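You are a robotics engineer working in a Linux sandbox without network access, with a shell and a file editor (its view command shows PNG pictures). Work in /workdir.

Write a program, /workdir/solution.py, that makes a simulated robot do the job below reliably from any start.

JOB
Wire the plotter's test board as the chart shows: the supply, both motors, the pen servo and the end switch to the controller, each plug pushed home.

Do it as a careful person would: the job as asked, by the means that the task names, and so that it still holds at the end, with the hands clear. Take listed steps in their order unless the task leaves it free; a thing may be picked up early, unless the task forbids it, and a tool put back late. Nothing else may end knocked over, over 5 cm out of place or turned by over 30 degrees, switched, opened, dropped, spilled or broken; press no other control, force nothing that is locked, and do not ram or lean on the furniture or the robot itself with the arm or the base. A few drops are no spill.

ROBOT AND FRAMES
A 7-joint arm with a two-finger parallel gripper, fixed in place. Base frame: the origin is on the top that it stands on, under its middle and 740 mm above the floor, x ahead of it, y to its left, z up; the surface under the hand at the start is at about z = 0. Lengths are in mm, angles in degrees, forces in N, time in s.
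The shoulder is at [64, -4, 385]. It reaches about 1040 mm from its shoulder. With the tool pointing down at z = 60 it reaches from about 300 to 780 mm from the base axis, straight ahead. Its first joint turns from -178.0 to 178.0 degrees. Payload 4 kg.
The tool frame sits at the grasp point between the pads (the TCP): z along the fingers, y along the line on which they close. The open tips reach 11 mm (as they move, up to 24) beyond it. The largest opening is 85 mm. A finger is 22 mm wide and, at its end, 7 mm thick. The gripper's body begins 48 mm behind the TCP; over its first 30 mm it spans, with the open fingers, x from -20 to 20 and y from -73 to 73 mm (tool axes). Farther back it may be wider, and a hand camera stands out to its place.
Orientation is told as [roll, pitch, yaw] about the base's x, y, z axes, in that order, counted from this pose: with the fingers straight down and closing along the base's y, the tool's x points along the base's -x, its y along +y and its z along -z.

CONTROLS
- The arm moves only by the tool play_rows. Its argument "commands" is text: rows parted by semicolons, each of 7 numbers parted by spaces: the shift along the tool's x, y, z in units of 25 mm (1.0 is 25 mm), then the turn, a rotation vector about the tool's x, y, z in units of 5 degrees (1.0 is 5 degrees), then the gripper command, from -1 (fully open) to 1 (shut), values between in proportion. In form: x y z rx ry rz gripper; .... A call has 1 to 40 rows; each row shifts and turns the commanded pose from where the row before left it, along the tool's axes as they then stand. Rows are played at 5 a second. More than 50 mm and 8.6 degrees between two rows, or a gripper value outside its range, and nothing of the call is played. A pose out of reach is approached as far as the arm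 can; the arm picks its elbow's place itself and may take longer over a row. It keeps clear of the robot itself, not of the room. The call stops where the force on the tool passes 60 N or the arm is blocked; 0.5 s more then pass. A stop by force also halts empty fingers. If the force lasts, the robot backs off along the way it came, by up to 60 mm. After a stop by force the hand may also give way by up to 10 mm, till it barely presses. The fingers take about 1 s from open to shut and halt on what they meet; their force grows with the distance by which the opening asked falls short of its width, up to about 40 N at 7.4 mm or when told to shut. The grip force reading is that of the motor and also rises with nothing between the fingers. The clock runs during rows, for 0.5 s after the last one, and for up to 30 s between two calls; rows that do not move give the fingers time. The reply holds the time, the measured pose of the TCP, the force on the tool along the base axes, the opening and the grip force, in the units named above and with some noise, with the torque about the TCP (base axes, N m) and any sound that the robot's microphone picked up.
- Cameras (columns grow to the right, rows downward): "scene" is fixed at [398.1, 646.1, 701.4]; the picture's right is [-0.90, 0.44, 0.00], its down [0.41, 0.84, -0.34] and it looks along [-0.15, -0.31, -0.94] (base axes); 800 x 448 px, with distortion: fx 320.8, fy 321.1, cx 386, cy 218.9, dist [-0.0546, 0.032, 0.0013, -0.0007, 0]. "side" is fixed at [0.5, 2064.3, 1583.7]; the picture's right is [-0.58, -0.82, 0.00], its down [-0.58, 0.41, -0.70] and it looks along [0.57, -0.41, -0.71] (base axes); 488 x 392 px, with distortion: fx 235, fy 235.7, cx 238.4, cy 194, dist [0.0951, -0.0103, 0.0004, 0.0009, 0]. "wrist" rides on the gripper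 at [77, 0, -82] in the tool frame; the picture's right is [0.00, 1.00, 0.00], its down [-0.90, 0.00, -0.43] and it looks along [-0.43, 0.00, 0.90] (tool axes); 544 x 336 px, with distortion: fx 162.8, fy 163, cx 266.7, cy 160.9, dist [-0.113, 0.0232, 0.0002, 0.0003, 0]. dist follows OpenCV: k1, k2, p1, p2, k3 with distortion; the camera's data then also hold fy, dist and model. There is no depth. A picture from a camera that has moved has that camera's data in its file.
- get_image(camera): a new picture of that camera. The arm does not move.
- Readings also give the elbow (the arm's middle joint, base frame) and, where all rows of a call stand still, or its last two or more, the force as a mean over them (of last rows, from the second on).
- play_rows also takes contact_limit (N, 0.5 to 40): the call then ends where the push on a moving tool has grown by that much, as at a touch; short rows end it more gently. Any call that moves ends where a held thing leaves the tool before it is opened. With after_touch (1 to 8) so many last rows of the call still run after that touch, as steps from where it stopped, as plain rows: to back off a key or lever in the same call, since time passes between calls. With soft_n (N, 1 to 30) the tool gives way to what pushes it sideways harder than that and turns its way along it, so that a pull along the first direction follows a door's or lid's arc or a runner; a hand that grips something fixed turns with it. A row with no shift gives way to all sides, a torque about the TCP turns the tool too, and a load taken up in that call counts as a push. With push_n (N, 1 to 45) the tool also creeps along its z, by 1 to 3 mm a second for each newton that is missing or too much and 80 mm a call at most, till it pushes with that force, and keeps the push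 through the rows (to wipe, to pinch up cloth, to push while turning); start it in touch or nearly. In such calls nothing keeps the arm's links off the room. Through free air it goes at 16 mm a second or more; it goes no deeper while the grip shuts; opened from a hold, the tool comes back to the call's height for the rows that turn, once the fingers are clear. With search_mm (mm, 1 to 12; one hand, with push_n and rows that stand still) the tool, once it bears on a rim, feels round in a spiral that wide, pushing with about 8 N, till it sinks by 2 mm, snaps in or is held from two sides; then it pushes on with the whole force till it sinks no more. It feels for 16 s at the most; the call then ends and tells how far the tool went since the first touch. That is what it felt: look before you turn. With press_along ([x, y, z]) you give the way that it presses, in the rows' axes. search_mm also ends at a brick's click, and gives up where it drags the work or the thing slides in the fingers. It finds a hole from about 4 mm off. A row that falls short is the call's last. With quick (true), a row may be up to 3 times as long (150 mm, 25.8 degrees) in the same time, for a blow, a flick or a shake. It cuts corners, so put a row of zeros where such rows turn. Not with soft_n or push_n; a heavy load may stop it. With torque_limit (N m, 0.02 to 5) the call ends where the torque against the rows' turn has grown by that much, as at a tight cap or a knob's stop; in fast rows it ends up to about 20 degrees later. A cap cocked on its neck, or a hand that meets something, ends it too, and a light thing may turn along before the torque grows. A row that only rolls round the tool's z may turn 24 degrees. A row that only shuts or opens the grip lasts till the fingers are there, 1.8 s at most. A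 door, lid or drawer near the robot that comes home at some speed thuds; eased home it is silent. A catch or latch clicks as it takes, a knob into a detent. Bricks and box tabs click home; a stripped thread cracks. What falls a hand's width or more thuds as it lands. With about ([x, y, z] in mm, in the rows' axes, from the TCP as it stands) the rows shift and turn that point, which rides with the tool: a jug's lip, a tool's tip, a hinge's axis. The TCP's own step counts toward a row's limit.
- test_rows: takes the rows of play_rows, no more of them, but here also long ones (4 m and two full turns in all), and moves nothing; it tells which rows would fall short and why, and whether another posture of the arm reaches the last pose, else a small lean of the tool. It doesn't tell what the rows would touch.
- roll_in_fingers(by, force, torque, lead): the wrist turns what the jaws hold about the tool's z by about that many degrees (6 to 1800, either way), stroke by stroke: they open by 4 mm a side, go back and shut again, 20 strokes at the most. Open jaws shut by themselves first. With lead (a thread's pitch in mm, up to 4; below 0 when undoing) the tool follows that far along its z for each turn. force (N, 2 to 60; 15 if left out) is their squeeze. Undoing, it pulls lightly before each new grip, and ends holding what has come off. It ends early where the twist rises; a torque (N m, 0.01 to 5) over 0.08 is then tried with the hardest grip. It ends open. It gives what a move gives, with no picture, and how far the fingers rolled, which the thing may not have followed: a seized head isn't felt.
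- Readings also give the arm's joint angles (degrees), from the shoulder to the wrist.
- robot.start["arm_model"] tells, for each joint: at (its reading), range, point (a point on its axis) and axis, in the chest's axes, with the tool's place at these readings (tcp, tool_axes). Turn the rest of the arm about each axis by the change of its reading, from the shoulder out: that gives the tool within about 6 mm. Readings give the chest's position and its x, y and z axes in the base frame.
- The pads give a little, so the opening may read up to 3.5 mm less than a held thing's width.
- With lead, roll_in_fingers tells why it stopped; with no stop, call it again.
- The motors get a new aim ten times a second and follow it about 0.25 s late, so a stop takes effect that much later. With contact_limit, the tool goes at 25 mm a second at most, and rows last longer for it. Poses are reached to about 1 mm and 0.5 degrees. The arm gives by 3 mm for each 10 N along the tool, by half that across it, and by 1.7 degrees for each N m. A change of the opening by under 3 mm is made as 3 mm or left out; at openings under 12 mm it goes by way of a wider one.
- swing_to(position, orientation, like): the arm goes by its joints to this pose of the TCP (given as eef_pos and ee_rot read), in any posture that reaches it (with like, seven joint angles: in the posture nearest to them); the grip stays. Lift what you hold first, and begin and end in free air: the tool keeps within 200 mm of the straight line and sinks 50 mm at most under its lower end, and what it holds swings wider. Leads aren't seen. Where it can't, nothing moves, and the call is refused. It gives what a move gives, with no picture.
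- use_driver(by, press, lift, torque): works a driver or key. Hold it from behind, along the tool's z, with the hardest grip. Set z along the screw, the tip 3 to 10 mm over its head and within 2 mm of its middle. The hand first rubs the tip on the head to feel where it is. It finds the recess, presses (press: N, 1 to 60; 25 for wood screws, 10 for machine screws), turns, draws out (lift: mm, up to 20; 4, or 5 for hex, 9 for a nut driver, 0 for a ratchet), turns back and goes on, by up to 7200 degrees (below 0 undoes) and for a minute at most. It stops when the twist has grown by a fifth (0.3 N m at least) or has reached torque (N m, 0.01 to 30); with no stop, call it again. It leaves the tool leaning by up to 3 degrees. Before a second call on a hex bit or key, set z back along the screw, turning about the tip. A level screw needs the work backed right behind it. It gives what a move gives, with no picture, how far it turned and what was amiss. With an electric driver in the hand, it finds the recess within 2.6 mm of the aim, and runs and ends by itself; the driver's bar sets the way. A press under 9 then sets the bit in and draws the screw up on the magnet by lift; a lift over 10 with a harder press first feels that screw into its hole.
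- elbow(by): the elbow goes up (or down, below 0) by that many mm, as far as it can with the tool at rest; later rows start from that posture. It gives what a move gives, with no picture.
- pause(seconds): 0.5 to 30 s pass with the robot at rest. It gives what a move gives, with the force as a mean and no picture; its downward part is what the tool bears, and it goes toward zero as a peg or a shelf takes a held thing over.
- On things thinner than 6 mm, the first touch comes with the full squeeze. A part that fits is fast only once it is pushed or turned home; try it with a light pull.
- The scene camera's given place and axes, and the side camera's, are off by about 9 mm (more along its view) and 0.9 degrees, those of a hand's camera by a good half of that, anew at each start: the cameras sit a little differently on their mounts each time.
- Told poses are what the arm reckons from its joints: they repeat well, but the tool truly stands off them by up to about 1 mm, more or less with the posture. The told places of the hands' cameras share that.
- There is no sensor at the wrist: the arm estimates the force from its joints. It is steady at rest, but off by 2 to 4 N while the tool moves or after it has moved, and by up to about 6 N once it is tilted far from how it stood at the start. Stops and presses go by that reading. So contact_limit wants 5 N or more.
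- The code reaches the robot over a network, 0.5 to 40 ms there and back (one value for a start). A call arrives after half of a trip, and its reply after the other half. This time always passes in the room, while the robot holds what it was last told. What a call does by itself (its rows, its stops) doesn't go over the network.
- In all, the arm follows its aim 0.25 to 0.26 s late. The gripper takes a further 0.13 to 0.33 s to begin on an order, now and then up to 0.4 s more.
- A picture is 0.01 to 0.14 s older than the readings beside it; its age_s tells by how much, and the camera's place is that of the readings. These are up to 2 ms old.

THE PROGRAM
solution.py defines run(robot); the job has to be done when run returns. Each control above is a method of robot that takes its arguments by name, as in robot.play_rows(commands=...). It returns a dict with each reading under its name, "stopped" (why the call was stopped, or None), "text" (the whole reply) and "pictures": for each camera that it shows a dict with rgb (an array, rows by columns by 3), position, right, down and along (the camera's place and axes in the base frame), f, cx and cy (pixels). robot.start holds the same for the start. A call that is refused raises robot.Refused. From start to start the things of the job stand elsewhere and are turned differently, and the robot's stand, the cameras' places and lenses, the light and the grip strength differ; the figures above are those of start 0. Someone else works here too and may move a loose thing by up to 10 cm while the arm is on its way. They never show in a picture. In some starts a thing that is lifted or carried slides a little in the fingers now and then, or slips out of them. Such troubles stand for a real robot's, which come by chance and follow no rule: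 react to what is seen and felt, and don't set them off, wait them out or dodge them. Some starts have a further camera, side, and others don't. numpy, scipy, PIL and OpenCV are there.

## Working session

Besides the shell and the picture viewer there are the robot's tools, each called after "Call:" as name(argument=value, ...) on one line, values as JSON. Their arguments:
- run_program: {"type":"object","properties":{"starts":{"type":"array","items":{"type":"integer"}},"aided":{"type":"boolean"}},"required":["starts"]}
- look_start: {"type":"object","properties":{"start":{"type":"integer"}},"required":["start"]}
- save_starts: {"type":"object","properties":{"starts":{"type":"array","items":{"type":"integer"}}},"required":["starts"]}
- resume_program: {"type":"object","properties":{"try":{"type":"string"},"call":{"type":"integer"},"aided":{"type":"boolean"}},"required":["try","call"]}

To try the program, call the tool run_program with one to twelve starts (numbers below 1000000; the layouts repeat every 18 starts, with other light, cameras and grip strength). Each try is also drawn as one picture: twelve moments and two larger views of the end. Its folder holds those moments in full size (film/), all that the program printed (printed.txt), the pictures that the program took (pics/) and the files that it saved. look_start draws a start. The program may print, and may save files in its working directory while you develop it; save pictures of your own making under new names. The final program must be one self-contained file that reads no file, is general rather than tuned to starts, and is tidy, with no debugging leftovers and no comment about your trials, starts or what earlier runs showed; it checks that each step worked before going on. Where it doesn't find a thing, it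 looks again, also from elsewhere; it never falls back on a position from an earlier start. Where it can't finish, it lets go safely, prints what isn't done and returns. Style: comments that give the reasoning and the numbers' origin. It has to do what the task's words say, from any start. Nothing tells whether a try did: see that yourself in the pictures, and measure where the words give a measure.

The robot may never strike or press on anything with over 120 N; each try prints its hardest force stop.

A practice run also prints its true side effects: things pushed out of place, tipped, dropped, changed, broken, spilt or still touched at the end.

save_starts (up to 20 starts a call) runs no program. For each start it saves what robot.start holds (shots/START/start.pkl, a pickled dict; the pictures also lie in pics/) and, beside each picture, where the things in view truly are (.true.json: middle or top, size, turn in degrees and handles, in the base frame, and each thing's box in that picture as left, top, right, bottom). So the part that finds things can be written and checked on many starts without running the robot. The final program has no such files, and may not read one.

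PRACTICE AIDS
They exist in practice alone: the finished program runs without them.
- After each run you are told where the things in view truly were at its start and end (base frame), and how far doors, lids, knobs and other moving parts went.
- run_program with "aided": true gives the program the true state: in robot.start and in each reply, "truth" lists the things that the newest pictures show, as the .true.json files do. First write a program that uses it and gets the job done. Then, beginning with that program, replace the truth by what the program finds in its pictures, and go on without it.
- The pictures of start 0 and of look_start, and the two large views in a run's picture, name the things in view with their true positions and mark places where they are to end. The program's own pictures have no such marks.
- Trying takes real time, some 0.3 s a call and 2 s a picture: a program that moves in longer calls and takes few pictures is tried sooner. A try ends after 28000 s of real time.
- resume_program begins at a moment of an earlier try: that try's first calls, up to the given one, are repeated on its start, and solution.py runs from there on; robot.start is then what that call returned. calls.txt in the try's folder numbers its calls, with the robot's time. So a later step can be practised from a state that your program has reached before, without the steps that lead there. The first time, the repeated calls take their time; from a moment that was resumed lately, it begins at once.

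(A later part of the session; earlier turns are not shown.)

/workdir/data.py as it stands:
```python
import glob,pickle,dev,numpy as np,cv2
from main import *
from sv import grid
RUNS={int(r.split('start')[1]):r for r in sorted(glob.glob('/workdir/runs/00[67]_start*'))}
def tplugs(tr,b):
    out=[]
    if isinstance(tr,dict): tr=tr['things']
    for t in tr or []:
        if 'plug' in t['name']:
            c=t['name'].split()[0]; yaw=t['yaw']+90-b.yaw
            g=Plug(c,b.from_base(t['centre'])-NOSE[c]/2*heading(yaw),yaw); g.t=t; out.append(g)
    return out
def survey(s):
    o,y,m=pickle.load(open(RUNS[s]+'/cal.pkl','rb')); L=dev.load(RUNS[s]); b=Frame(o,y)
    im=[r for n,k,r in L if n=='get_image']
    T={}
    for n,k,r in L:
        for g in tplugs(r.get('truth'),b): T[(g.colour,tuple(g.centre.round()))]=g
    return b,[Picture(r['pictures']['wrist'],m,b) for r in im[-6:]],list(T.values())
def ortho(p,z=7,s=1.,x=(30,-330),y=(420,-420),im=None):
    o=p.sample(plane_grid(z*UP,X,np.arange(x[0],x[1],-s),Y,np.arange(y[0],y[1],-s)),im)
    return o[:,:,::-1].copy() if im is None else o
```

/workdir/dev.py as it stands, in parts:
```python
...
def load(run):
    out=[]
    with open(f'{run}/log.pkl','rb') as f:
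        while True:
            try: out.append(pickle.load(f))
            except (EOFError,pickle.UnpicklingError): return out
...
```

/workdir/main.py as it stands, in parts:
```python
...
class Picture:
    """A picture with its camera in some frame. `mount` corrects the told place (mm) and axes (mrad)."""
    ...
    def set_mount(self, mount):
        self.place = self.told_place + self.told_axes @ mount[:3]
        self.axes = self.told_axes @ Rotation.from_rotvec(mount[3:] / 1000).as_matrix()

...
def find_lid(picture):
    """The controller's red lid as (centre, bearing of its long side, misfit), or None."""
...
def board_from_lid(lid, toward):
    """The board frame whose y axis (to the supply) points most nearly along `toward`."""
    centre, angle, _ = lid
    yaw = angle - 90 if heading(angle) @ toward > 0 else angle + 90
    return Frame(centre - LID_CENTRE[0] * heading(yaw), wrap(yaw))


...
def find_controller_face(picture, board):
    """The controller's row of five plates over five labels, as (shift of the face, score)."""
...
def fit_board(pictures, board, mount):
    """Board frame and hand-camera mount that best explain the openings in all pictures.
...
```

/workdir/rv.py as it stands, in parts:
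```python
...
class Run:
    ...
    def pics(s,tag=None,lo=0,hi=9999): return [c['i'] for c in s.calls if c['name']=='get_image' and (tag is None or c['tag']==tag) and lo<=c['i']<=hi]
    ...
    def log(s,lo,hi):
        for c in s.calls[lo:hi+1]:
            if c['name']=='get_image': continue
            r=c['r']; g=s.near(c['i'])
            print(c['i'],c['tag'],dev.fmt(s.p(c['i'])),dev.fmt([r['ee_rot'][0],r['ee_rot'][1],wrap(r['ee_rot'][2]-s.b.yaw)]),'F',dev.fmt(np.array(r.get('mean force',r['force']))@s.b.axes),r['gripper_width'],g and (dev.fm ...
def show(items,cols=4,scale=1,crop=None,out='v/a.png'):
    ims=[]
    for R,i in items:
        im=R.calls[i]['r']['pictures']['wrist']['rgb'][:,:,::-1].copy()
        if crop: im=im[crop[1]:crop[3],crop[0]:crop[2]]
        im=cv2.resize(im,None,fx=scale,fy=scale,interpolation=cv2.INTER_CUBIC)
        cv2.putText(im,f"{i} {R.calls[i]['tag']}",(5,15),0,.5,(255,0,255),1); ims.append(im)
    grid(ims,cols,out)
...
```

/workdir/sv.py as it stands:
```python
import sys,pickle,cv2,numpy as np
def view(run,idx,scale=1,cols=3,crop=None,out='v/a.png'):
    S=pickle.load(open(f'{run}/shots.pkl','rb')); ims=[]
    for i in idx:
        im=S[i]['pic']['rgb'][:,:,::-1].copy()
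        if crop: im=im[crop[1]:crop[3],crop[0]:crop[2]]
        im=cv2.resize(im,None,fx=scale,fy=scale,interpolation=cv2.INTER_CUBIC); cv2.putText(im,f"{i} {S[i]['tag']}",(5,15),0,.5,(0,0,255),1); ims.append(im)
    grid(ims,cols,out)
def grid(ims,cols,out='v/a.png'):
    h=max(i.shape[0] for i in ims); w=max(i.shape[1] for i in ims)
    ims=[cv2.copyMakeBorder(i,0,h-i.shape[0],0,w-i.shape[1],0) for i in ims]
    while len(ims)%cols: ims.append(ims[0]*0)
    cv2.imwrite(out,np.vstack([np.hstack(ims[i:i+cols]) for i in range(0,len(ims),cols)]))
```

```bash
cd /workdir && cat rv.py dev.py; python3 - <<'E'
from rv import *
R=Run('018_start43')
print(dir(R))
for i,c in enumerate(R.log[:112]):
    print(i,{k:(v if k not in('pictures',) else list(v)) for k,v in c.items()} if i<1 else '')
    break
E
```

```text
import dev,numpy as np,cv2,sys
from main import *
from sv import grid
from data import tplugs,ortho
class Run:
    def __init__(s,run):
        run=run if '/' in run else 'runs/'+run
        L=dev.load(run); s.calls=[]; tag=None; st=None
        cal=next(k for n,k,r in L if n=='tag' and k['name']=='cal'); s.b=Frame(cal['o'],cal['y']); s.m=cal['m']
        for n,k,r in L:
            if n=='tag': tag=k['name']; continue
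            if 'eef_pos' in r: st=r
            s.calls.append(dict(i=len(s.calls),name=n,k=k,r=r,st=st,tag=tag))
    def pic(s,i): return Picture(s.calls[i]['r']['pictures']['wrist'],s.m,s.b)
    def pics(s,tag=None,lo=0,hi=9999): return [c['i'] for c in s.calls if c['name']=='get_image' and (tag is None or c['tag']==tag) and lo<=c['i']<=hi]
    def p(s,i): return s.b.from_base(s.calls[i]['st']['eef_pos'])
    def truth(s,i): return tplugs(s.calls[i]['r'].get('truth'),s.b)
    def near(s,i):
        T=s.truth(i); return min(T,key=lambda g:norm(g.centre-s.p(i)+19*UP)) if T else None
    def log(s,lo,hi):
        for c in s.calls[lo:hi+1]:
            if c['name']=='get_image': continue
            r=c['r']; g=s.near(c['i'])
            print(c['i'],c['tag'],dev.fmt(s.p(c['i'])),dev.fmt([r['ee_rot'][0],r['ee_rot'][1],wrap(r['ee_rot'][2]-s.b.yaw)]),'F',dev.fmt(np.array(r.get('mean force',r['force']))@s.b.axes),r['gripper_width'],g and (dev.fmt(g.centre),g.t['tilt'],g.t['foot_top_z'],round(g.yaw)),r.get('heard') or '',(r['stopped'] or '')[:30])
def show(items,cols=4,scale=1,crop=None,out='v/a.png'):
    ims=[]
    for R,i in items:
        im=R.calls[i]['r']['pictures']['wrist']['rgb'][:,:,::-1].copy()
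        if crop: im=im[crop[1]:crop[3],crop[0]:crop[2]]
        im=cv2.resize(im,None,fx=scale,fy=scale,interpolation=cv2.INTER_CUBIC)
        cv2.putText(im,f"{i} {R.calls[i]['tag']}",(5,15),0,.5,(255,0,255),1); ims.append(im)
    grid(ims,cols,out)
def mosaic(R,I,s=1.7,x=(50,-330),y=(400,-630)):
    P=sorted([R.pic(i) for i in I],key=lambda p:-p.place[1]); ys=np.arange(y[0],y[1],-s); im=ortho(P[0],s=s,x=x,y=y)
    for a,b in zip(P,P[1:]):
        m=ys<(a.place[1]+b.place[1])/2; im[:,m]=ortho(b,s=s,x=x,y=y)[:,m]
    return im
def scenes(R,lo=0,hi=9999,cols=3,s=1.9,out='v/a.png',every=1):
    I=R.pics('__init__',lo,hi); ims=[]
    for k in list(range(0,len(I)-2,3))[::every]:
        im=mosaic(R,I[k:k+3],s); cv2.putText(im,str(I[k+2]),(5,im.shape[0]-30),0,.6,(255,0,255),2); ims.append(im)
    if out: grid(ims,cols,out)
    return ims
def overlay(p,w,colour,near,T=(),r=60,z=4):
    v=View(p,w); c=p.project(near).astype(int); F=find_plugs(v,colour,near[:2]-40,near[:2]+40)
    x0,y0=np.clip(c-r,0,[544-2*r,336-2*r]); cut=np.s_[y0:y0+2*r,x0:x0+2*r]
    a=cv2.resize(p.rgb[cut][:,:,::-1],None,fx=z,fy=z,interpolation=cv2.INTER_CUBIC); b=cv2.resize(np.dstack([(v.evidence(colour)[cut]+.5)*180]*3).clip(0,255).astype(np.uint8),None,fx=z,fy=z,interpolation=cv2.INTER_NEAREST)
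    for G,col in((F,(255,0,255)),(T,(0,255,255))):
        for g in G:
            uv=((p.project(g.point([[-13,-8,6.5],[13,-8,6.5],[20,0,6.5],[13,8,6.5],[-13,8,6.5]]))-[x0,y0]+.5)*z).astype(np.int32); cv2.polylines(b,[uv],True,col,1)
    return [a,b],F
"development wrapper: records every call and reply, and traces the program's functions"
import pickle,numpy as np,time,functools
R=None
class Rec:
    def __init__(s,robot):
        global R; R=s
        s._r=robot; s.Refused=robot.Refused; s.start=robot.start; s.f=open('log.pkl','wb'); s.n=0; s.t=0; s.t0=time.time(); s.dump('start',{},robot.start); s.tr=open('trace.txt','w')
    def dump(s,name,k,r):
        r=dict(r); r['pictures']={c:dict(p) for c,p in (r.get('pictures') or {}).items()}; r['real']=time.time()-s.t0
        pickle.dump((name,k,r),s.f); s.f.flush()
    def __getattr__(s,name):
        f=getattr(s._r,name)
        def g(**k):
            r=f(**k); s.n+=1; s.t=r.get('time',s.t); s.dump(name,k,r)
            if r.get('heard') or (r.get('stopped') and 'contact_limit' not in k): say('   !',name,r.get('heard'),r.get('stopped'))
            if 'out of reach' in r['text']: say('   ! reach',r['text'][-200:].replace('\n',' '))
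            return r
        return g
def say(*a):
    R.tr.write(f'[{R.n} {R.t:.0f}s] '+' '.join(fmt(x) for x in a)+'\n'); R.tr.flush()
def fmt(x):
    n=type(x).__name__
    if n=='Plug': return f'<{x.colour} {x.centre[0]:.1f},{x.centre[1]:.1f} yaw{x.yaw:.0f}'+(f' z{x.centre[2]:.1f} p{x.pitch:.1f}' if x.centre[2]>15 else '')+f' s{x.score:.2f} m{x.merit:.2f}>'
    if n in('View','Arm','Scene','Job','Picture','Frame'): return ''
    if isinstance(x,(float,np.floating)): return f'{x:.1f}'
    if isinstance(x,(list,tuple,np.ndarray)): return '('+','.join(fmt(v) for v in x)+')'
    if isinstance(x,set): return ''
    return str(x)
def tag(name,**k):
    pickle.dump(('tag',dict(name=name,**k),{}),R.f); R.f.flush()
def trace(owner,name,post=None,pre=False):
    f=getattr(owner,name)
    @functools.wraps(f)
    def g(*a,**k):
        tag(name)
        if pre: say(name+'...',*a)
        r=f(*a,**k)
        if post: say(name,*post(a,r))
        else: say(name,*([] if pre else a),'->',r)
        return r
    setattr(owner,name,g)
def load(run):
    out=[]
    with open(f'{run}/log.pkl','rb') as f:
        while True:
            try: out.append(pickle.load(f))
            except (EOFError,pickle.UnpicklingError): return out
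def hook(M):
    def cal(a,r):
        if r is not None: tag('cal',o=r.origin,y=r.yaw,m=a[0].mount)
        return (r and r.origin,r and r.yaw,a[0].mount)
    trace(M,'locate_board',cal)
    trace(M.Scene,'__init__',lambda a,r:[p for v in a[0].plugs.values() for p in v])
    trace(M.Job,'choose',lambda a,r:[r[1].__name__,r[0],r[2],{c[:3]:[int(a[1].freedom(p)) for p in v] for c,v in a[1].plugs.items() if v}] if r else [None]); trace(M.Job,'spot_for',lambda a,r:[r])
    for n in ('wire','wire_hanging','move_aside','start_over'): trace(M.Job,n,lambda a,r:['done',r])
    trace(M,'hover_over',lambda a,r:[a[2],r[1]]); trace(M,'touch_down',lambda a,r:[r])
    trace(M,'hang',lambda a,r:[a[0].p,a[0].attitude]); trace(M,'hanging_side',lambda a,r:[r]); trace(M,'lay_out',lambda a,r:a[2:])
    trace(M,'pick',lambda a,r:[a[3],r,'w',a[0].width]); trace(M,'put_down',lambda a,r:[r])
    trace(M.Job,'audit',lambda a,r:[len(a[0].wired)],pre=True); trace(M,'push_again',lambda a,r:[a[2]]); trace(M.Job,'free_hand',lambda a,r:[]); trace(M.Scene,'search',lambda a,r:[[c for c,v in a[0].plugs.items() if sum(p.merit>.7 for p in v)<a[2][c]]]); trace(M,'fit_raised',lambda a,r:[r,'shift',r.centre-a[1].centre]); trace(M,'push',lambda a,r:[r,'x',(a[0].p-a[1]),'F',a[0].force]); trace(M,'rock',lambda a,r:[a[0].attitude[1]-a[2][1]]); trace(M,'insert',lambda a,r:[a[2],r])
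['__class__', '__delattr__', '__dict__', '__dir__', '__doc__', '__eq__', '__firstlineno__', '__format__', '__ge__', '__getattribute__', '__getstate__', '__gt__', '__hash__', '__init__', '__init_subclass__', '__le__', '__lt__', '__module__', '__ne__', '__new__', '__reduce__', '__reduce_ex__', '__repr__', '__setattr__', '__sizeof__', '__static_attributes__', '__str__', '__subclasshook__', '__weakref__', 'b', 'calls', 'log', 'm', 'near', 'p', 'pic', 'pics', 'truth']Traceback (most recent call last):
  File "<stdin>", line 4, in <module>
TypeError: 'method' object is not subscriptable
```

```bash
cd /workdir && python3 - <<'E'
from rv import *
R=Run('018_start43')
print(R.b.origin,R.b.yaw)
for c in R.calls[:110]:
    r=c['r']
    if c['name']=='get_image':
        p=Picture(r['pictures']['wrist']); print('   pic',c['i'],find_lid(p)); continue
    if c['name']=='pause': continue
    print(c['i'],c['name'],np.round(r['eef_pos']),np.round(r['ee_rot']),np.round(r['joint angles']),r['stopped'] if 'stopped' in r else '', {k:v for k,v in c['k'].items() if k!='commands'} if c['name']=='swing_to' and r['stopped'] else '')
S=R.calls[0]['r']['pictures']
for n in S: print(n,find_lid(Picture(S[n])))
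show([(R,i) for i in R.pics(None,0,110)][:16],cols=4,scale=0.8)
E
```

```text
[4.99555995e+02 1.83487049e+02 1.00545938e-01] -90.02384310415393
0 start [544.  11. 306.] [ 0. -0.  0.] [-31.  40. -56.  86.  34.  72. 150.] None 
1 play_rows [544.  12. 371.] [ 0. -0.  0.] [-31.  37. -58.  79.  31.  81. 153.] None 
2 swing_to [501. 314. 370.] [ -0.  -0. -90.] [34. 34. -2. 66.  1. 80. 54.] None 
4 play_rows [501. 314. 290.] [ -0.   0. -90.] [34. 37. -3. 76.  2. 67. 54.] None 
   pic 5 (array([495., 158.,   0.]), 180.0, 0.10225806451612895)
6 play_rows [495. 288. 130.] [  0. -20. -90.] [45. 56.  6. 75. 11. 64. 42.] None 
   pic 7 (array([492. , 165.5,   0. ]), 180.0, 0.27064516129032257)
8 play_rows [435. 253.  95.] [  0.   0. -50.] [ 25.  46. -13. 105.  18.  30.  80.] None 
   pic 9 None
10 play_rows [495. 248.  85.] [ -0.  -0. -90.] [27. 50. -4. 95.  5. 35. 56.] None 
   pic 11 (array([492. , 171.5,   0. ]), 180.0, 0.5174193548387096)
12 play_rows [555. 253.  95.] [   0.    0. -130.] [30. 54.  6. 83. -7. 44. 28.] None 
   pic 13 None
14 play_rows [555. 268.  84.] [  0. -25. -90.] [43. 66.  9. 61. 12. 69. 46.] None 
   pic 15 (array([534., 179.,   0.]), 180.0, 0.5890322580645161)
16 play_rows [555. 268. 371.] [  0. -25. -90.] [ 42.  50.   8.  42.  14. 103.  56.] None 
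17 swing_to [501. -16. 370.] [ 0.  0. 90.] [-11.  21. -12.  88.   5.  72. -92.] None 
19 play_rows [501. -16. 290.] [ 0.  0. 90.] [-11.  25. -13.  97.   6.  58. -94.] None 
   pic 20 (array([501. , 138.5,   0. ]), 180.0, 0.15064516129032257)
21 play_rows [500. -16. 371.] [-0.  0. 90.] [-11.  20. -13.  88.   5.  72. -92.] None 
22 swing_to [510.   0. 370.] [   0.   -0. -120.] [ -8.  22. -11.  87.   4.  72.  56.] None 
   pic 24 (array([495. , 138.5,   0. ]), 180.0, 0.15064516129032257)
25 swing_to [495. 304. 370.] [ -0.  -0. -90.] [34. 32. -2. 69.  1. 79. 55.] None 
27 play_rows [494. 303. 290.] [  0.  -0. -90.] [34. 35. -2. 79.  2. 66. 54.] None 
   pic 28 (array([495., 155.,   0.]), 180.0, 0.10225806451612895)
29 play_rows [495. 286. 130.] [  0. -20. -90.] [45. 55.  6. 76. 11. 63. 43.] None 
   pic 30 (array([492., 164.,   0.]), 180.0, 0.22225806451612895)
31 play_rows [436. 250.  95.] [ -0.   0. -50.] [ 25.  47. -13. 105.  19.  30.  80.] None 
   pic 32 None
33 play_rows [494. 246.  85.] [  0.   0. -90.] [27. 50. -4. 96.  6. 34. 56.] None 
   pic 34 (array([490.5, 171.5,   0. ]), 180.0, 0.5324193548387096)
35 play_rows [556. 250.  95.] [   0.    0. -130.] [30. 54.  6. 83. -7. 44. 29.] None 
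   pic 36 None
37 play_rows [555. 265.  85.] [  0. -25. -90.] [42. 66.  8. 62. 13. 69. 46.] None 
   pic 38 (array([535.5, 179. ,   0. ]), 180.0, 0.6040322580645161)
39 play_rows [555. 264. 371.] [  0. -25. -90.] [ 42.  49.   9.  42.  14. 103.  57.] None 
40 swing_to [495. -27. 370.] [ 0.  0. 90.] [-12.  20. -12.  89.   5.  71. -91.] None 
42 play_rows [496. -26. 290.] [-0.  0. 90.] [-11.  25. -11.  98.   6.  57. -92.] None 
   pic 43 (array([501. , 138.5,   0. ]), 180.0, 0.15064516129032257)
44 play_rows [495. -26. 370.] [-0.  0. 90.] [-13.  20. -13.  90.   5.  71. -91.] None 
45 swing_to [ 450. -178.  369.] [  2.   6. 152.] [-32.  15. -12.  97.   7.  63. -11.] the force on the tool passed its limit at 62 N (the readings are from after the stop); the commanded pose is now the measured one {'position': [349.2544243589427, -344.7199994035401, 370.0], 'orientation': [0.0, 0.0, -170.0], 'like': [-50.0, 35.0, 0.0, 85.0, 0.0, 60.0, 60.0]}
   pic 47 (array([496.5, 134. ,   0. ]), 180.0, 0.08725806451612905)
48 swing_to [497. 300. 369.] [  0.  -0. -90.] [34. 32. -2. 70.  1. 78. 55.] None 
50 play_rows [496. 298. 290.] [  0.   0. -90.] [33. 35. -2. 79.  1. 66. 55.] None 
   pic 51 (array([495., 155.,   0.]), 180.0, 0.10225806451612895)
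52 play_rows [495. 285. 130.] [  0. -20. -90.] [45. 55.  7. 75. 11. 63. 43.] None 
   pic 53 (array([490.5, 164. ,   0. ]), 180.0, 0.23725806451612896)
54 play_rows [435. 250.  96.] [  0.  -0. -50.] [ 25.  46. -13. 106.  19.  30.  79.] None 
   pic 55 None
56 play_rows [495. 245.  84.] [ -0.   0. -90.] [26. 51. -5. 95.  6. 35. 56.] None 
   pic 57 (array([490.5, 171.5,   0. ]), 180.0, 0.5324193548387096)
58 play_rows [555. 250.  95.] [   0.    0. -130.] [30. 54.  6. 84. -7. 43. 29.] None 
   pic 59 None
60 play_rows [555. 265.  86.] [  0. -25. -90.] [42. 66.  8. 62. 13. 68. 46.] None 
   pic 61 (array([534. , 180.5,   0. ]), 180.0, 0.6374193548387096)
62 play_rows [555. 266. 370.] [  0. -25. -90.] [ 42.  49.   9.  42.  14. 103.  57.] None 
63 swing_to [497. -31. 370.] [ 0.  0. 90.] [-13.  20. -13.  89.   5.  72. -90.] None 
65 play_rows [496. -31. 289.] [-0.  0. 90.] [-12.  25. -12.  98.   6.  57. -91.] None 
   pic 66 (array([501., 137.,   0.]), 180.0, 0.10225806451612895)
67 play_rows [496. -31. 370.] [-0.  0. 90.] [-12.  20. -11.  89.   4.  71. -90.] None 
68 swing_to [349. 344. 370.] [  0.  -0. -70.] [45. 21. -8. 87.  3. 72. 57.] None 
   pic 70 (array([487.5, 155. ,   0. ]), 0.0, 0.0872583401587701)
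71 swing_to [488. 320. 370.] [  0.  -0. -90.] [36. 32. -2. 68.  1. 79. 53.] None 
73 play_rows [487. 320. 289.] [  0.   0. -90.] [35. 36. -2. 78.  1. 66. 52.] None 
   pic 74 (array([495., 158.,   0.]), 180.0, 0.10225806451612895)
75 play_rows [495. 288. 130.] [  0. -20. -90.] [45. 55.  6. 75. 11. 63. 43.] None 
   pic 76 (array([492. , 165.5,   0. ]), 180.0, 0.27064516129032257)
77 play_rows [435. 253.  96.] [ -0.   0. -50.] [ 25.  47. -14. 105.  19.  31.  79.] None 
   pic 78 None
79 play_rows [495. 248.  85.] [  0.   0. -90.] [27. 50. -3. 96.  4. 34. 57.] None 
   pic 80 (array([490.5       , 171.49998474,   0.        ]), 0.0, 0.5324196304813508)
81 play_rows [556. 253.  95.] [   0.   -0. -130.] [30. 54.  6. 83. -7. 44. 29.] None 
   pic 82 None
83 play_rows [555. 268.  85.] [  0. -25. -90.] [42. 66.  8. 61. 13. 69. 46.] None 
   pic 84 (array([534., 179.,   0.]), 180.0, 0.5890322580645161)
85 play_rows [555. 268. 371.] [  0. -25. -90.] [ 42.  50.   9.  42.  14. 103.  56.] None 
86 swing_to [488. -10. 370.] [ 0.  0. 90.] [-10.  19. -12.  91.   4.  71. -92.] None 
88 play_rows [488. -10. 290.] [-0.  0. 90.] [-11.  24. -13. 100.   6.  57. -94.] None 
   pic 89 (array([501. , 138.5,   0. ]), 180.0, 0.15064516129032257)
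90 play_rows [487. -10. 371.] [-0.  0. 90.] [-11.  19. -13.  91.   4.  70. -93.] None 
91 swing_to [ 461. -143.  375.] [ -4.   0. 107.] [-32.  16. -15.  94.   3.  67. -56.] the arm was blocked (hand on something outside); the commanded pose is now the measured one {'position': [-18.141679950118643, -443.1634888554936, 370.0], 'orientation': [0.0, 0.0, 140.0], 'like': [-100.0, 35.0, 0.0, 85.0, 0.0, 60.0, 60.0]}
   pic 93 (array([499.5, 135.5,   0. ]), 180.0, 0.13564516129032267)
94 swing_to [500. 301. 370.] [  0.  -0. -90.] [33. 32. -2. 69.  1. 79. 55.] None 
96 play_rows [499. 300. 290.] [  0.   0. -90.] [33. 36. -3. 78.  2. 66. 54.] None 
   pic 97 (array([496.5, 155. ,   0. ]), 180.0, 0.11725806451612897)
98 play_rows [496. 286. 130.] [ -0. -20. -90.] [45. 56.  6. 75. 11. 64. 43.] None 
   pic 99 (array([490.5, 165.5,   0. ]), 180.0, 0.2856451612903226)
100 play_rows [436. 250.  96.] [  0.   0. -50.] [ 24.  47. -14. 105.  20.  30.  79.] None 
   pic 101 None
102 play_rows [497. 245.  85.] [  0.   0. -90.] [27. 50. -4. 96.  5. 34. 57.] None 
   pic 103 (array([493.5, 171.5,   0. ]), 180.0, 0.5324193548387096)
104 play_rows [557. 250.  95.] [  -0.   -0. -130.] [30. 54.  6. 82. -7. 44. 29.] None 
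   pic 105 None
106 play_rows [556. 265.  85.] [  0. -25. -90.] [42. 66.  8. 61. 13. 69. 46.] None 
   pic 107 (array([535.5, 179. ,   0. ]), 180.0, 0.6040322580645161)
108 play_rows [556. 265. 105.] [  0. -25. -90.] [42. 64.  9. 61. 12. 71. 47.] None 
109 play_rows [670. 293. 200.] [  0.   0. -90.] [25. 62. -2. 42.  2. 76. 64.] None 
scene (array([501., 149.,   0.]), 180.0, 0.07451612903225802)
wrist (array([505.5, 135.5,   0. ]), 180.0, 0.16564516129032258)
side (array([515.63354492, 186.69682312,   0.        ]), 2.726311206817627, 0.1724689286754979)
```

View /workdir/v/a.png

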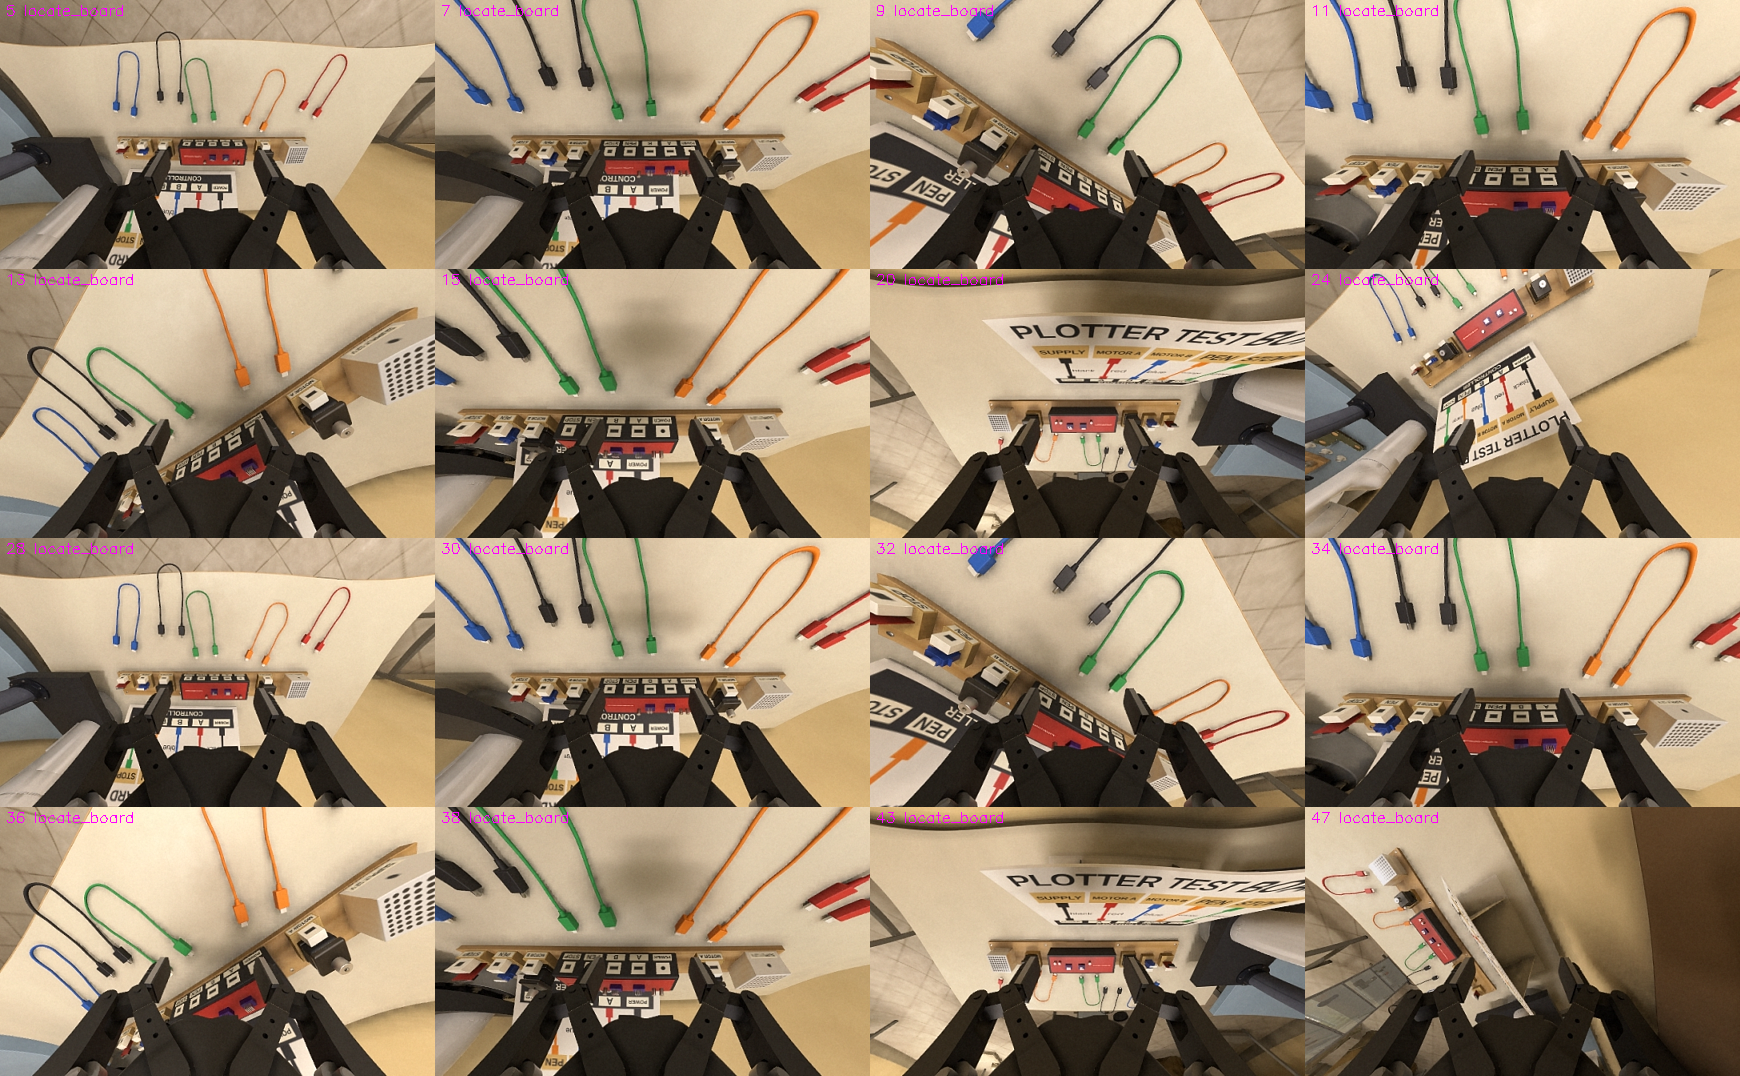

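```bash
cd /workdir && python3 - <<'E'
from rv import *
import main
R=Run('018_start43')
I=R.pics('locate_board',0,108); print(I)
for k in (5,28,51,74,97):
    P=lambda i:Picture(R.calls[i]['r']['pictures']['wrist'])
    first=P(k); board=board_from_lid(find_lid(first),Y*0+X); print('lid',board.origin,board.yaw,find_controller_face(first,board))
    pics=[P(k+2*j) for j in range(1,6)]
    for some in (pics[:1],pics):
        print('   faces',[ (np.round(find_controller_face(p,board)[0]).tolist(),round(find_controller_face(p,board)[1],2)) for p in some])
        board,mount,count,rms=fit_board(some,board,np.zeros(6)); print(len(some),board.origin.round(1),round(board.yaw,2),mount.round(1),count,round(rms,2))
E
```

```text
[5, 7, 9, 11, 13, 15, 20, 24, 28, 30, 32, 34, 36, 38, 43, 47, 51, 53, 55, 57, 59, 61, 66, 70, 74, 76, 78, 80, 82, 84, 89, 93, 97, 99, 101, 103, 105, 107]
lid [495. 193.   0.] -90.0 (array([1.93254999, 0.        , 8.04502308]), 0.4861912727355957)
   faces [([-2.0, 0.0, 3.0], 0.36)]
1 [495. 193.   0.] -90.0 [0. 0. 0. 0. 0. 0.] 0 inf
   faces [([-2.0, 0.0, 3.0], 0.36), ([-7.0, 0.0, 1.0], 0.33), ([3.0, 0.0, -1.0], 0.3), ([0.0, 0.0, 0.0], 0.0), ([3.0, 0.0, -1.0], 0.28)]
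5 [494.  193.5   0. ] -86.98 [-0. -0.  0.  0. -0. -0.] 1 0.0
lid [495. 190.   0.] -90.0 (array([1.14768404, 0.        , 5.16876493]), 0.5232948064804077)
   faces [([-2.0, 0.0, 1.0], 0.39)]
1 [495. 190.   0.] -90.0 [0. 0. 0. 0. 0. 0.] 0 inf
   faces [([-2.0, 0.0, 1.0], 0.39), ([-7.0, 0.0, -2.0], 0.41), ([2.0, 0.0, -4.0], 0.36), ([0.0, 0.0, 0.0], 0.0), ([3.0, 0.0, -2.0], 0.35)]
5 [494.1 193.4   0. ] -87.01 [-0. -0.  0.  0.  0. -0.] 1 0.0
lid [495. 190.   0.] -90.0 (array([0.93321098, 0.        , 4.69743502]), 0.48755669593811035)
   faces [([-2.0, 0.0, 0.0], 0.39)]
1 [495. 190.   0.] -90.0 [0. 0. 0. 0. 0. 0.] 0 inf
   faces [([-2.0, 0.0, 0.0], 0.39), ([-7.0, 0.0, -2.0], 0.4), ([3.0, 0.0, -4.0], 0.37), ([0.0, 0.0, 0.0], 0.0), ([3.0, 0.0, -2.0], 0.36)]
5 [494.1 193.2  -0. ] -87.02 [ 0.  0. -0. -0.  0.  0.] 1 0.0
lid [495. 193.   0.] -90.0 (array([-0.49034718,  0.        ,  7.35167223]), 0.48877546191215515)
   faces [([-3.0, 0.0, 3.0], 0.35)]
1 [495. 193.   0.] -90.0 [0. 0. 0. 0. 0. 0.] 0 inf
   faces [([-3.0, 0.0, 3.0], 0.35), ([-8.0, 0.0, 2.0], 0.33), ([3.0, 0.0, -1.0], 0.3), ([0.0, 0.0, 0.0], 0.0), ([3.0, 0.0, -0.0], 0.29)]
5 [493.9 193.4  -0. ] -87.01 [ 0.  0. -0. -0. -0.  0.] 1 0.0
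lid [496.5 190.    0. ] -90.0 (array([-0.14405386,  0.        ,  5.36810055]), 0.5347817540168762)
   faces [([-4.0, 0.0, 1.0], 0.39)]
1 [500.8 190.9   0. ] -90.63 [ 0. -0.  0.  0.  0.  0.] 1 0.0
   faces [([-8.0, 0.0, 1.0], 0.39), ([-14.0, 0.0, -1.0], 0.41), ([-2.0, 0.0, -3.0], 0.36), ([1.0, -0.0, -4.0], 0.42), ([-2.0, 0.0, -2.0], 0.31)]
5 [4.996e+02 1.835e+02 1.000e-01] -90.02 [  1.9   1.2 -20.5  -0.1   1.6  -1.1] 27 0.13
```

```bash
cd /workdir && grep -h locate_board runs/01[5-8]*/trace.txt | cut -c1-140; ls shots | wc -l; ls runs | wc -l; cat data.py | head -60
```

```text
[15 19s] locate_board (450.8,282.8,-0.7) -90.2 (3.0,1.0,3.3,2.9,-10.6,1.6)
[14 21s] locate_board (450.2,283.7,0.4) -90.0 (-0.8,-1.4,-9.8,-2.2,-7.6,8.9)
[15 21s] locate_board (451.0,282.8,-0.3) -90.1 (5.2,-3.3,-8.0,3.2,-6.1,-7.9)
[15 19s] locate_board (451.1,283.4,-0.9) -90.1 (2.3,0.1,8.2,-8.2,-2.1,5.1)
[15 23s] locate_board (449.5,283.0,-0.6) -90.1 (-1.6,0.7,3.1,4.6,7.3,-10.8)
[15 21s] locate_board (449.3,283.5,-0.5) -90.1 (-1.0,-6.6,9.0,-2.6,3.5,-0.1)
[15 21s] locate_board (499.7,183.8,-0.8) -90.1 (-2.1,-2.1,-2.0,-3.8,-1.7,0.7)
[15 23s] locate_board (447.6,-117.3,-0.2) -135.1 (4.4,-2.5,2.1,-5.6,-3.2,-0.0)
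[14 26s] locate_board (482.8,-224.6,-0.3) -135.1 (0.1,-4.9,-4.3,1.6,-2.5,-0.2)
[15 22s] locate_board (484.1,-224.6,-0.6) -135.1 (-0.2,-3.0,-1.4,1.6,-3.1,2.8)
[15 27s] locate_board (448.5,-117.1,-0.1) -135.1 (0.8,0.9,4.7,-2.6,-0.5,1.5)
[15 28s] locate_board (483.8,-224.0,0.2) -135.1 (4.6,-1.2,-2.7,-3.4,-6.8,5.1)
[14 26s] locate_board (447.1,-116.7,-0.9) -135.0 (1.3,-0.5,5.1,-12.3,-9.1,-2.4)
[15 26s] locate_board (483.6,-223.9,0.1) -135.0 (0.7,1.2,6.4,5.8,1.1,-5.9)
[15 27s] locate_board (483.3,-224.4,-0.1) -135.0 (0.6,-0.0,-7.7,-11.5,4.1,-2.3)
[15 26s] locate_board (447.4,-118.1,-0.3) -135.1 (1.9,5.0,-8.2,-7.7,6.4,14.3)
[15 21s] locate_board (500.1,183.7,-0.5) -90.2 (-1.8,-2.2,-1.9,-5.1,-1.8,1.5)
[15 27s] locate_board (413.2,-152.8,-0.5) -135.1 (-1.0,8.3,-1.8,6.1,2.4,-14.4)
[14 26s] locate_board (283.7,-399.6,-0.1) -180.2 (-4.3,-1.6,-3.5,6.5,1.7,10.6)
[14 21s] locate_board (447.9,-258.6,-0.3) -135.2 (8.5,0.7,6.0,-8.0,-1.3,6.5)
[15 23s] locate_board (447.7,-117.3,-0.3) -135.2 (4.6,-2.5,2.2,-5.8,-4.0,0.9)
[15 28s] locate_board (484.9,-223.3,-0.3) -135.0 (2.5,-0.0,-7.2,1.7,-5.4,3.5)
[15 28s] locate_board (282.7,-499.3,-0.7) -180.3 (-0.5,-1.5,-3.2,4.1,1.4,4.4)
[14 26s] locate_board (482.8,-224.6,0.1) -135.1 (-0.0,-4.8,-4.7,0.8,-2.2,-0.9)
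[15 26s] locate_board (483.9,-223.9,0.1) -134.9 (0.8,1.6,6.3,9.0,1.5,-6.3)
[15 19s] locate_board (499.5,282.9,0.6) -90.1 (5.3,1.3,-0.5,-2.9,3.8,5.3)
[15 22s] locate_board (499.9,183.1,0.5) -90.0 (0.5,-3.0,2.1,4.1,-1.6,10.3)
[14 21s] locate_board (446.1,-117.3,0.3) -135.0 (-0.9,0.8,-4.1,3.3,13.2,-0.7)
[15 27s] locate_board (448.8,283.7,-0.0) -89.8 (-2.1,0.1,3.3,5.9,8.6,0.8)
[15 22s] locate_board (412.6,-154.5,-1.0) -135.3 (4.7,-1.6,0.2,1.4,4.8,3.3)
[15 22s] locate_board (518.6,-189.7,-0.3) -135.0 (-3.2,3.7,-2.8,4.3,2.0,6.0)
[15 22s] locate_board (483.2,-223.8,-0.5) -135.0 (2.8,-0.6,3.1,2.7,2.0,0.8)
[15 28s] locate_board (447.5,-187.9,-0.3) -135.0 (-1.9,1.0,-8.6,7.3,-3.9,-3.6)
[15 26s] locate_board (283.8,-399.7,-0.6) -180.1 (-1.9,-5.2,7.4,4.4,-1.9,7.3)
[15 26s] locate_board (483.8,-224.7,-0.0) -135.0 (0.2,0.4,-4.7,-4.7,5.1,6.5)
[15 21s] locate_board (500.3,185.3,-0.9) -90.0 (1.4,-2.3,-2.5,5.0,-3.4,12.0)
[107 193s] locate_board (499.6,183.5,0.1) -90.0 (1.9,1.2,-20.5,-0.1,1.6,-1.1)
[15 26s] locate_board (282.3,-501.1,-0.5) -180.1 (4.0,1.3,-9.8,-5.7,-2.6,-14.1)
[15 22s] locate_board (483.1,-224.7,-0.4) -135.4 (-1.3,3.6,0.9,-0.8,-1.6,10.4)
[15 27s] locate_board (447.2,-117.0,-0.1) -135.1 (4.2,-0.4,9.3,-3.9,3.3,5.0)
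17
93
import glob,pickle,dev,numpy as np,cv2
from main import *
from sv import grid
RUNS={int(r.split('start')[1]):r for r in sorted(glob.glob('/workdir/runs/00[67]_start*'))}
def tplugs(tr,b):
    out=[]
    if isinstance(tr,dict): tr=tr['things']
    for t in tr or []:
        if 'plug' in t['name']:
            c=t['name'].split()[0]; yaw=t['yaw']+90-b.yaw
            g=Plug(c,b.from_base(t['centre'])-NOSE[c]/2*heading(yaw),yaw); g.t=t; out.append(g)
    return out
def survey(s):
    o,y,m=pickle.load(open(RUNS[s]+'/cal.pkl','rb')); L=dev.load(RUNS[s]); b=Frame(o,y)
    im=[r for n,k,r in L if n=='get_image']
    T={}
    for n,k,r in L:
        for g in tplugs(r.get('truth'),b): T[(g.colour,tuple(g.centre.round()))]=g
    return b,[Picture(r['pictures']['wrist'],m,b) for r in im[-6:]],list(T.values())
def ortho(p,z=7,s=1.,x=(30,-330),y=(420,-420),im=None):
    o=p.sample(plane_grid(z*UP,X,np.arange(x[0],x[1],-s),Y,np.arange(y[0],y[1],-s)),im)
    return o[:,:,::-1].copy() if im is None else o
```

```bash
cd /workdir && cat ed.py && python3 - <<'E'
from rv import *
import glob,time
R=Run('018_start43')
P=lambda i:Picture(R.calls[i]['r']['pictures']['wrist'])
for k,toward in ((5,X),(20,-X),(43,-X)):
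    out=[]
    for d in (-30,-20,-10,0,10,20,30):
        p=P(k); p.set_mount(d*np.eye(6)[2]); lid=find_lid(p); b=board_from_lid(lid,toward)
        out.append((d,b.origin[:2].round().tolist(),round(lid[2],2),round(find_controller_face(p,b)[1],2)))
    print(k,out)
seen={}
for r in sorted(glob.glob('runs/01[5-8]_start*')):
    s=int(r.split('start')[1])
    if s in seen: continue
    import pickle
    n,k,st=pickle.load(open(r+'/log.pkl','rb')); seen[s]=st
for s in sorted(seen,key=lambda s:(s%18,s)): print(s%18,s,seen[s]['eef_pos'],np.round(seen[s]['joint angles']),list(seen[s]['pictures']),[None if not l else (l[0][:2].round().tolist(),round(l[2],2)) for l in (find_lid(Picture(seen[s]['pictures'][c])) for c in ('scene','wrist'))])
E
```

```text
def sub(path,old,new):
    path='/workdir/src/'+path; s=open(path).read(); assert s.count(old)==1,(path,old[:50],s.count(old)); open(path,'w').write(s.replace(old,new))
def between(path,a,b,new):
    path='/workdir/src/'+path; s=open(path).read(); assert s.count(a)==1,(a,s.count(a)); i=s.index(a); j=s.index(b,i) if b else len(s); open(path,'w').write(s[:i]+new+s[j:])
5 [(-30, [496.0, 184.0], 0.07, 0.88), (-20, [496.0, 187.0], 0.09, 0.92), (-10, [496.0, 188.0], 0.07, 0.78), (0, [495.0, 193.0], 0.1, 0.49), (10, [496.0, 194.0], 0.17, 0.38), (20, [496.0, 197.0], 0.2, 0.26), (30, [496.0, 199.0], 0.27, 0.22)]
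20 [(-30, [502.0, 111.0], 0.04, 0.12), (-20, [501.0, 108.0], 0.04, 0.0), (-10, [501.0, 105.0], 0.07, 0.0), (0, [501.0, 104.0], 0.15, 0.0), (10, [501.0, 100.0], 0.18, 0.22), (20, [501.0, 99.0], 0.26, 0.0), (30, [501.0, 96.0], 0.29, 0.22)]
43 [(-30, [502.0, 112.0], 0.02, 0.14), (-20, [502.0, 108.0], 0.06, 0.13), (-10, [501.0, 105.0], 0.07, 0.0), (0, [501.0, 104.0], 0.15, 0.0), (10, [501.0, 100.0], 0.18, 0.0), (20, [501.0, 96.0], 0.26, 0.0), (30, [501.0, 94.0], 0.34, 0.27)]
0 0 [368.2, 409.3, 291.5] [ 49.  33.  -6.  83.   4.  64. 124.] ['scene', 'wrist', 'side'] [([532.0, 156.0], 0.3), ([496.0, 154.0], 0.04)]
0 36 [265.5, 375.8, 343.2] [ 58.  20.  -4.  94.   2.  66. 118.] ['scene', 'wrist', 'side'] [([484.0, 144.0], 0.04), ([464.0, 150.0], 0.43)]
1 1 [529.1, -124.4, 283.0] [  15.   36.   49.   91.  -29.   66. -140.] ['scene', 'wrist', 'side'] [([378.0, -141.0], 0.02), ([383.0, -175.0], 0.05)]
1 19 [480.6, 192.2, 351.9] [ -2.  29. -41.  86.  20.  72. 138.] ['scene', 'wrist', 'side'] [([407.0, -177.0], 0.1), ([387.0, -186.0], 0.07)]
2 20 [477.4, 136.9, 347.1] [-16.  30. -52.  91.  24.  72. 139.] ['scene', 'wrist', 'side'] [([494.0, -233.0], 0.1), ([494.0, -210.0], 0.03)]
3 21 [464.9, 281.2, 330.6] [ 22.  30. -20.  82.  10.  69. 137.] ['scene', 'wrist', 'side'] [([438.0, -237.0], 0.01), ([458.0, -258.0], 0.08)]
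4 22 [542.9, -26.0, 277.7] [  25.   36.   46.   92.  -28.   65. -152.] ['scene', 'wrist', 'side'] [([422.0, -226.0], 0.13), ([428.0, -204.0], 0.08)]
5 5 [316.1, -367.8, 356.0] [ -52.   21.    5.   89.   -2.   69. -123.] ['scene', 'wrist', 'side'] [([453.0, -226.0], 0.04), ([460.0, -251.0], 0.03)]
5 23 [498.3, -33.7, 350.4] [-48.  44. -80.  90.  44.  83. 144.] ['scene', 'wrist', 'side'] [([492.0, -260.0], 0.13), ([462.0, -247.0], 0.03)]
5 41 [467.0, -126.2, 339.7] [  22.   26.   58.   97.  -24.   70. -139.] ['scene', 'wrist', 'side'] [([469.0, -244.0], 0.07), ([458.0, -251.0], 0.03)]
5 59 [443.9, -313.9, 359.7] [ -28.   28.   18.   80.   -9.   74. -133.] ['scene', 'wrist', 'side'] [([454.0, -245.0], 0.06), ([452.0, -255.0], 0.08)]
5 77 [580.8, 21.6, 287.1] [-29.  50. -63.  80.  44.  77. 144.] ['scene', 'wrist', 'side'] [([461.0, -248.0], 0.08), ([456.0, -247.0], 0.03)]
6 6 [32.7, 458.5, 297.2] [88. 27. -8. 93.  4. 60. 83.] ['scene', 'wrist', 'side'] [([513.0, 240.0], 0.04), ([492.0, 244.0], 0.07)]
7 43 [543.7, 11.2, 306.5] [-31.  40. -56.  86.  34.  72. 150.] ['scene', 'wrist', 'side'] [([501.0, 149.0], 0.07), ([506.0, 136.0], 0.17)]
8 8 [518.8, 163.0, 313.6] [ -7.  36. -44.  85.  26.  70. 139.] ['scene', 'wrist', 'side'] [([490.0, 143.0], 0.09), ([504.0, 144.0], 0.03)]
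9 9 [458.7, 32.0, 376.3] [-44.  36. -82.  94.  36.  82. 138.] ['scene', 'wrist', 'side'] [([438.0, -156.0], 0.11), ([420.0, -147.0], 0.02)]
10 10 [537.9, -77.9, 377.6] [  19.   30.   47.   80.  -22.   79. -152.] ['scene', 'wrist', 'side'] [([241.0, -398.0], 0.08), None]
10 28 [324.2, -430.1, 292.9] [ -57.   32.    3.   84.   -2.   64. -120.] ['scene', 'wrist', 'side'] [([246.0, -420.0], 0.13), ([250.0, -398.0], 0.02)]
11 11 [376.7, 323.6, 382.1] [ 43.  21.  -4.  85.   1.  74. 133.] ['scene', 'wrist', 'side'] [([450.0, 257.0], 0.07), ([452.0, 252.0], 0.04)]
11 29 [414.8, 332.4, 339.7] [ 37.  28.  -9.  83.   4.  70. 133.] ['scene', 'wrist', 'side'] [([454.0, 252.0], 0.04), ([456.0, 245.0], 0.07)]
11 47 [85.6, 507.9, 314.0] [84. 32. -5. 81.  3. 67. 91.] ['scene', 'wrist', 'side'] [([456.0, 245.0], 0.04), None]
11 65 [465.5, 148.7, 273.0] [ -9.  32. -43. 100.  25.  58. 137.] ['scene', 'wrist', 'side'] [([454.0, 248.0], 0.07), ([452.0, 247.0], 0.03)]
11 83 [295.9, 456.0, 309.9] [ 62.  32.  -1.  81.   1.  67. 117.] ['scene', 'wrist', 'side'] [None, ([444.0, 240.0], 0.12)]
11 101 [94.9, 473.4, 359.5] [83. 25. -4. 83.  2. 72. 93.] ['scene', 'wrist', 'side'] [([440.0, 250.0], 0.04), ([482.0, 250.0], 0.34)]
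11 119 [542.9, 19.9, 345.3] [  44.   47.   83.   85.  -46.   88. -142.] ['scene', 'wrist', 'side'] [([442.0, 240.0], 0.04), ([450.0, 245.0], 0.04)]
12 12 [535.6, 32.2, 380.9] [-29.  35. -58.  79.  30.  82. 152.] ['scene', 'wrist', 'side'] [([424.0, -258.0], 0.07), ([417.0, -298.0], 0.04)]
13 13 [543.3, 58.0, 329.7] [-28.  42. -64.  83.  38.  78. 142.] ['scene', 'wrist', 'side'] [([411.0, -106.0], 0.06), ([421.0, -146.0], 0.04)]
13 31 [380.8, -267.3, 276.9] [ -31.   23.   12.  104.   -6.   54. -134.] ['scene', 'wrist', 'side'] [([421.0, -158.0], 0.1), ([419.0, -143.0], 0.01)]
13 49 [514.1, -169.7, 375.0] [   6.   29.   44.   80.  -20.   78. -142.] ['scene', 'wrist', 'side'] [([422.0, -140.0], 0.08), ([415.0, -140.0], 0.03)]
13 67 [367.0, -400.1, 308.2] [ -51.   31.    3.   83.   -2.   66. -126.] ['scene', 'wrist', 'side'] [([432.0, -156.0], 0.07), ([409.0, -161.0], 0.1)]
13 85 [389.3, -296.3, 350.6] [ -36.   21.    9.   91.   -4.   68. -134.] ['scene', 'wrist', 'side'] [([402.0, -132.0], 0.07), ([417.0, -147.0], 0.02)]
14 14 [513.9, -177.5, 286.0] [   2.   33.   38.   90.  -22.   64. -139.] ['scene', 'wrist', 'side'] [([459.0, -208.0], 0.05), ([464.0, -250.0], 0.04)]
15 15 [487.0, -94.9, 318.7] [  18.   26.   45.   97.  -20.   66. -148.] ['scene', 'wrist', 'side'] [([262.0, -541.0], 0.25), None]
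15 51 [245.5, -484.3, 309.2] [ -64.   33.    9.   80.   -5.   68. -107.] ['scene', 'wrist', 'side'] [([249.0, -516.0], 0.07), ([243.0, -502.0], 0.07)]
17 17 [325.1, -324.3, 379.9] [ -49.   17.    3.   92.   -1.   72. -128.] ['scene', 'wrist', 'side'] [([441.0, -229.0], 0.03), ([461.0, -252.0], 0.07)]
17 35 [306.8, -342.4, 356.4] [ -51.   18.    4.   94.   -2.   68. -124.] ['scene', 'wrist', 'side'] [([470.0, -270.0], 0.13), ([452.0, -257.0], 0.03)]
```

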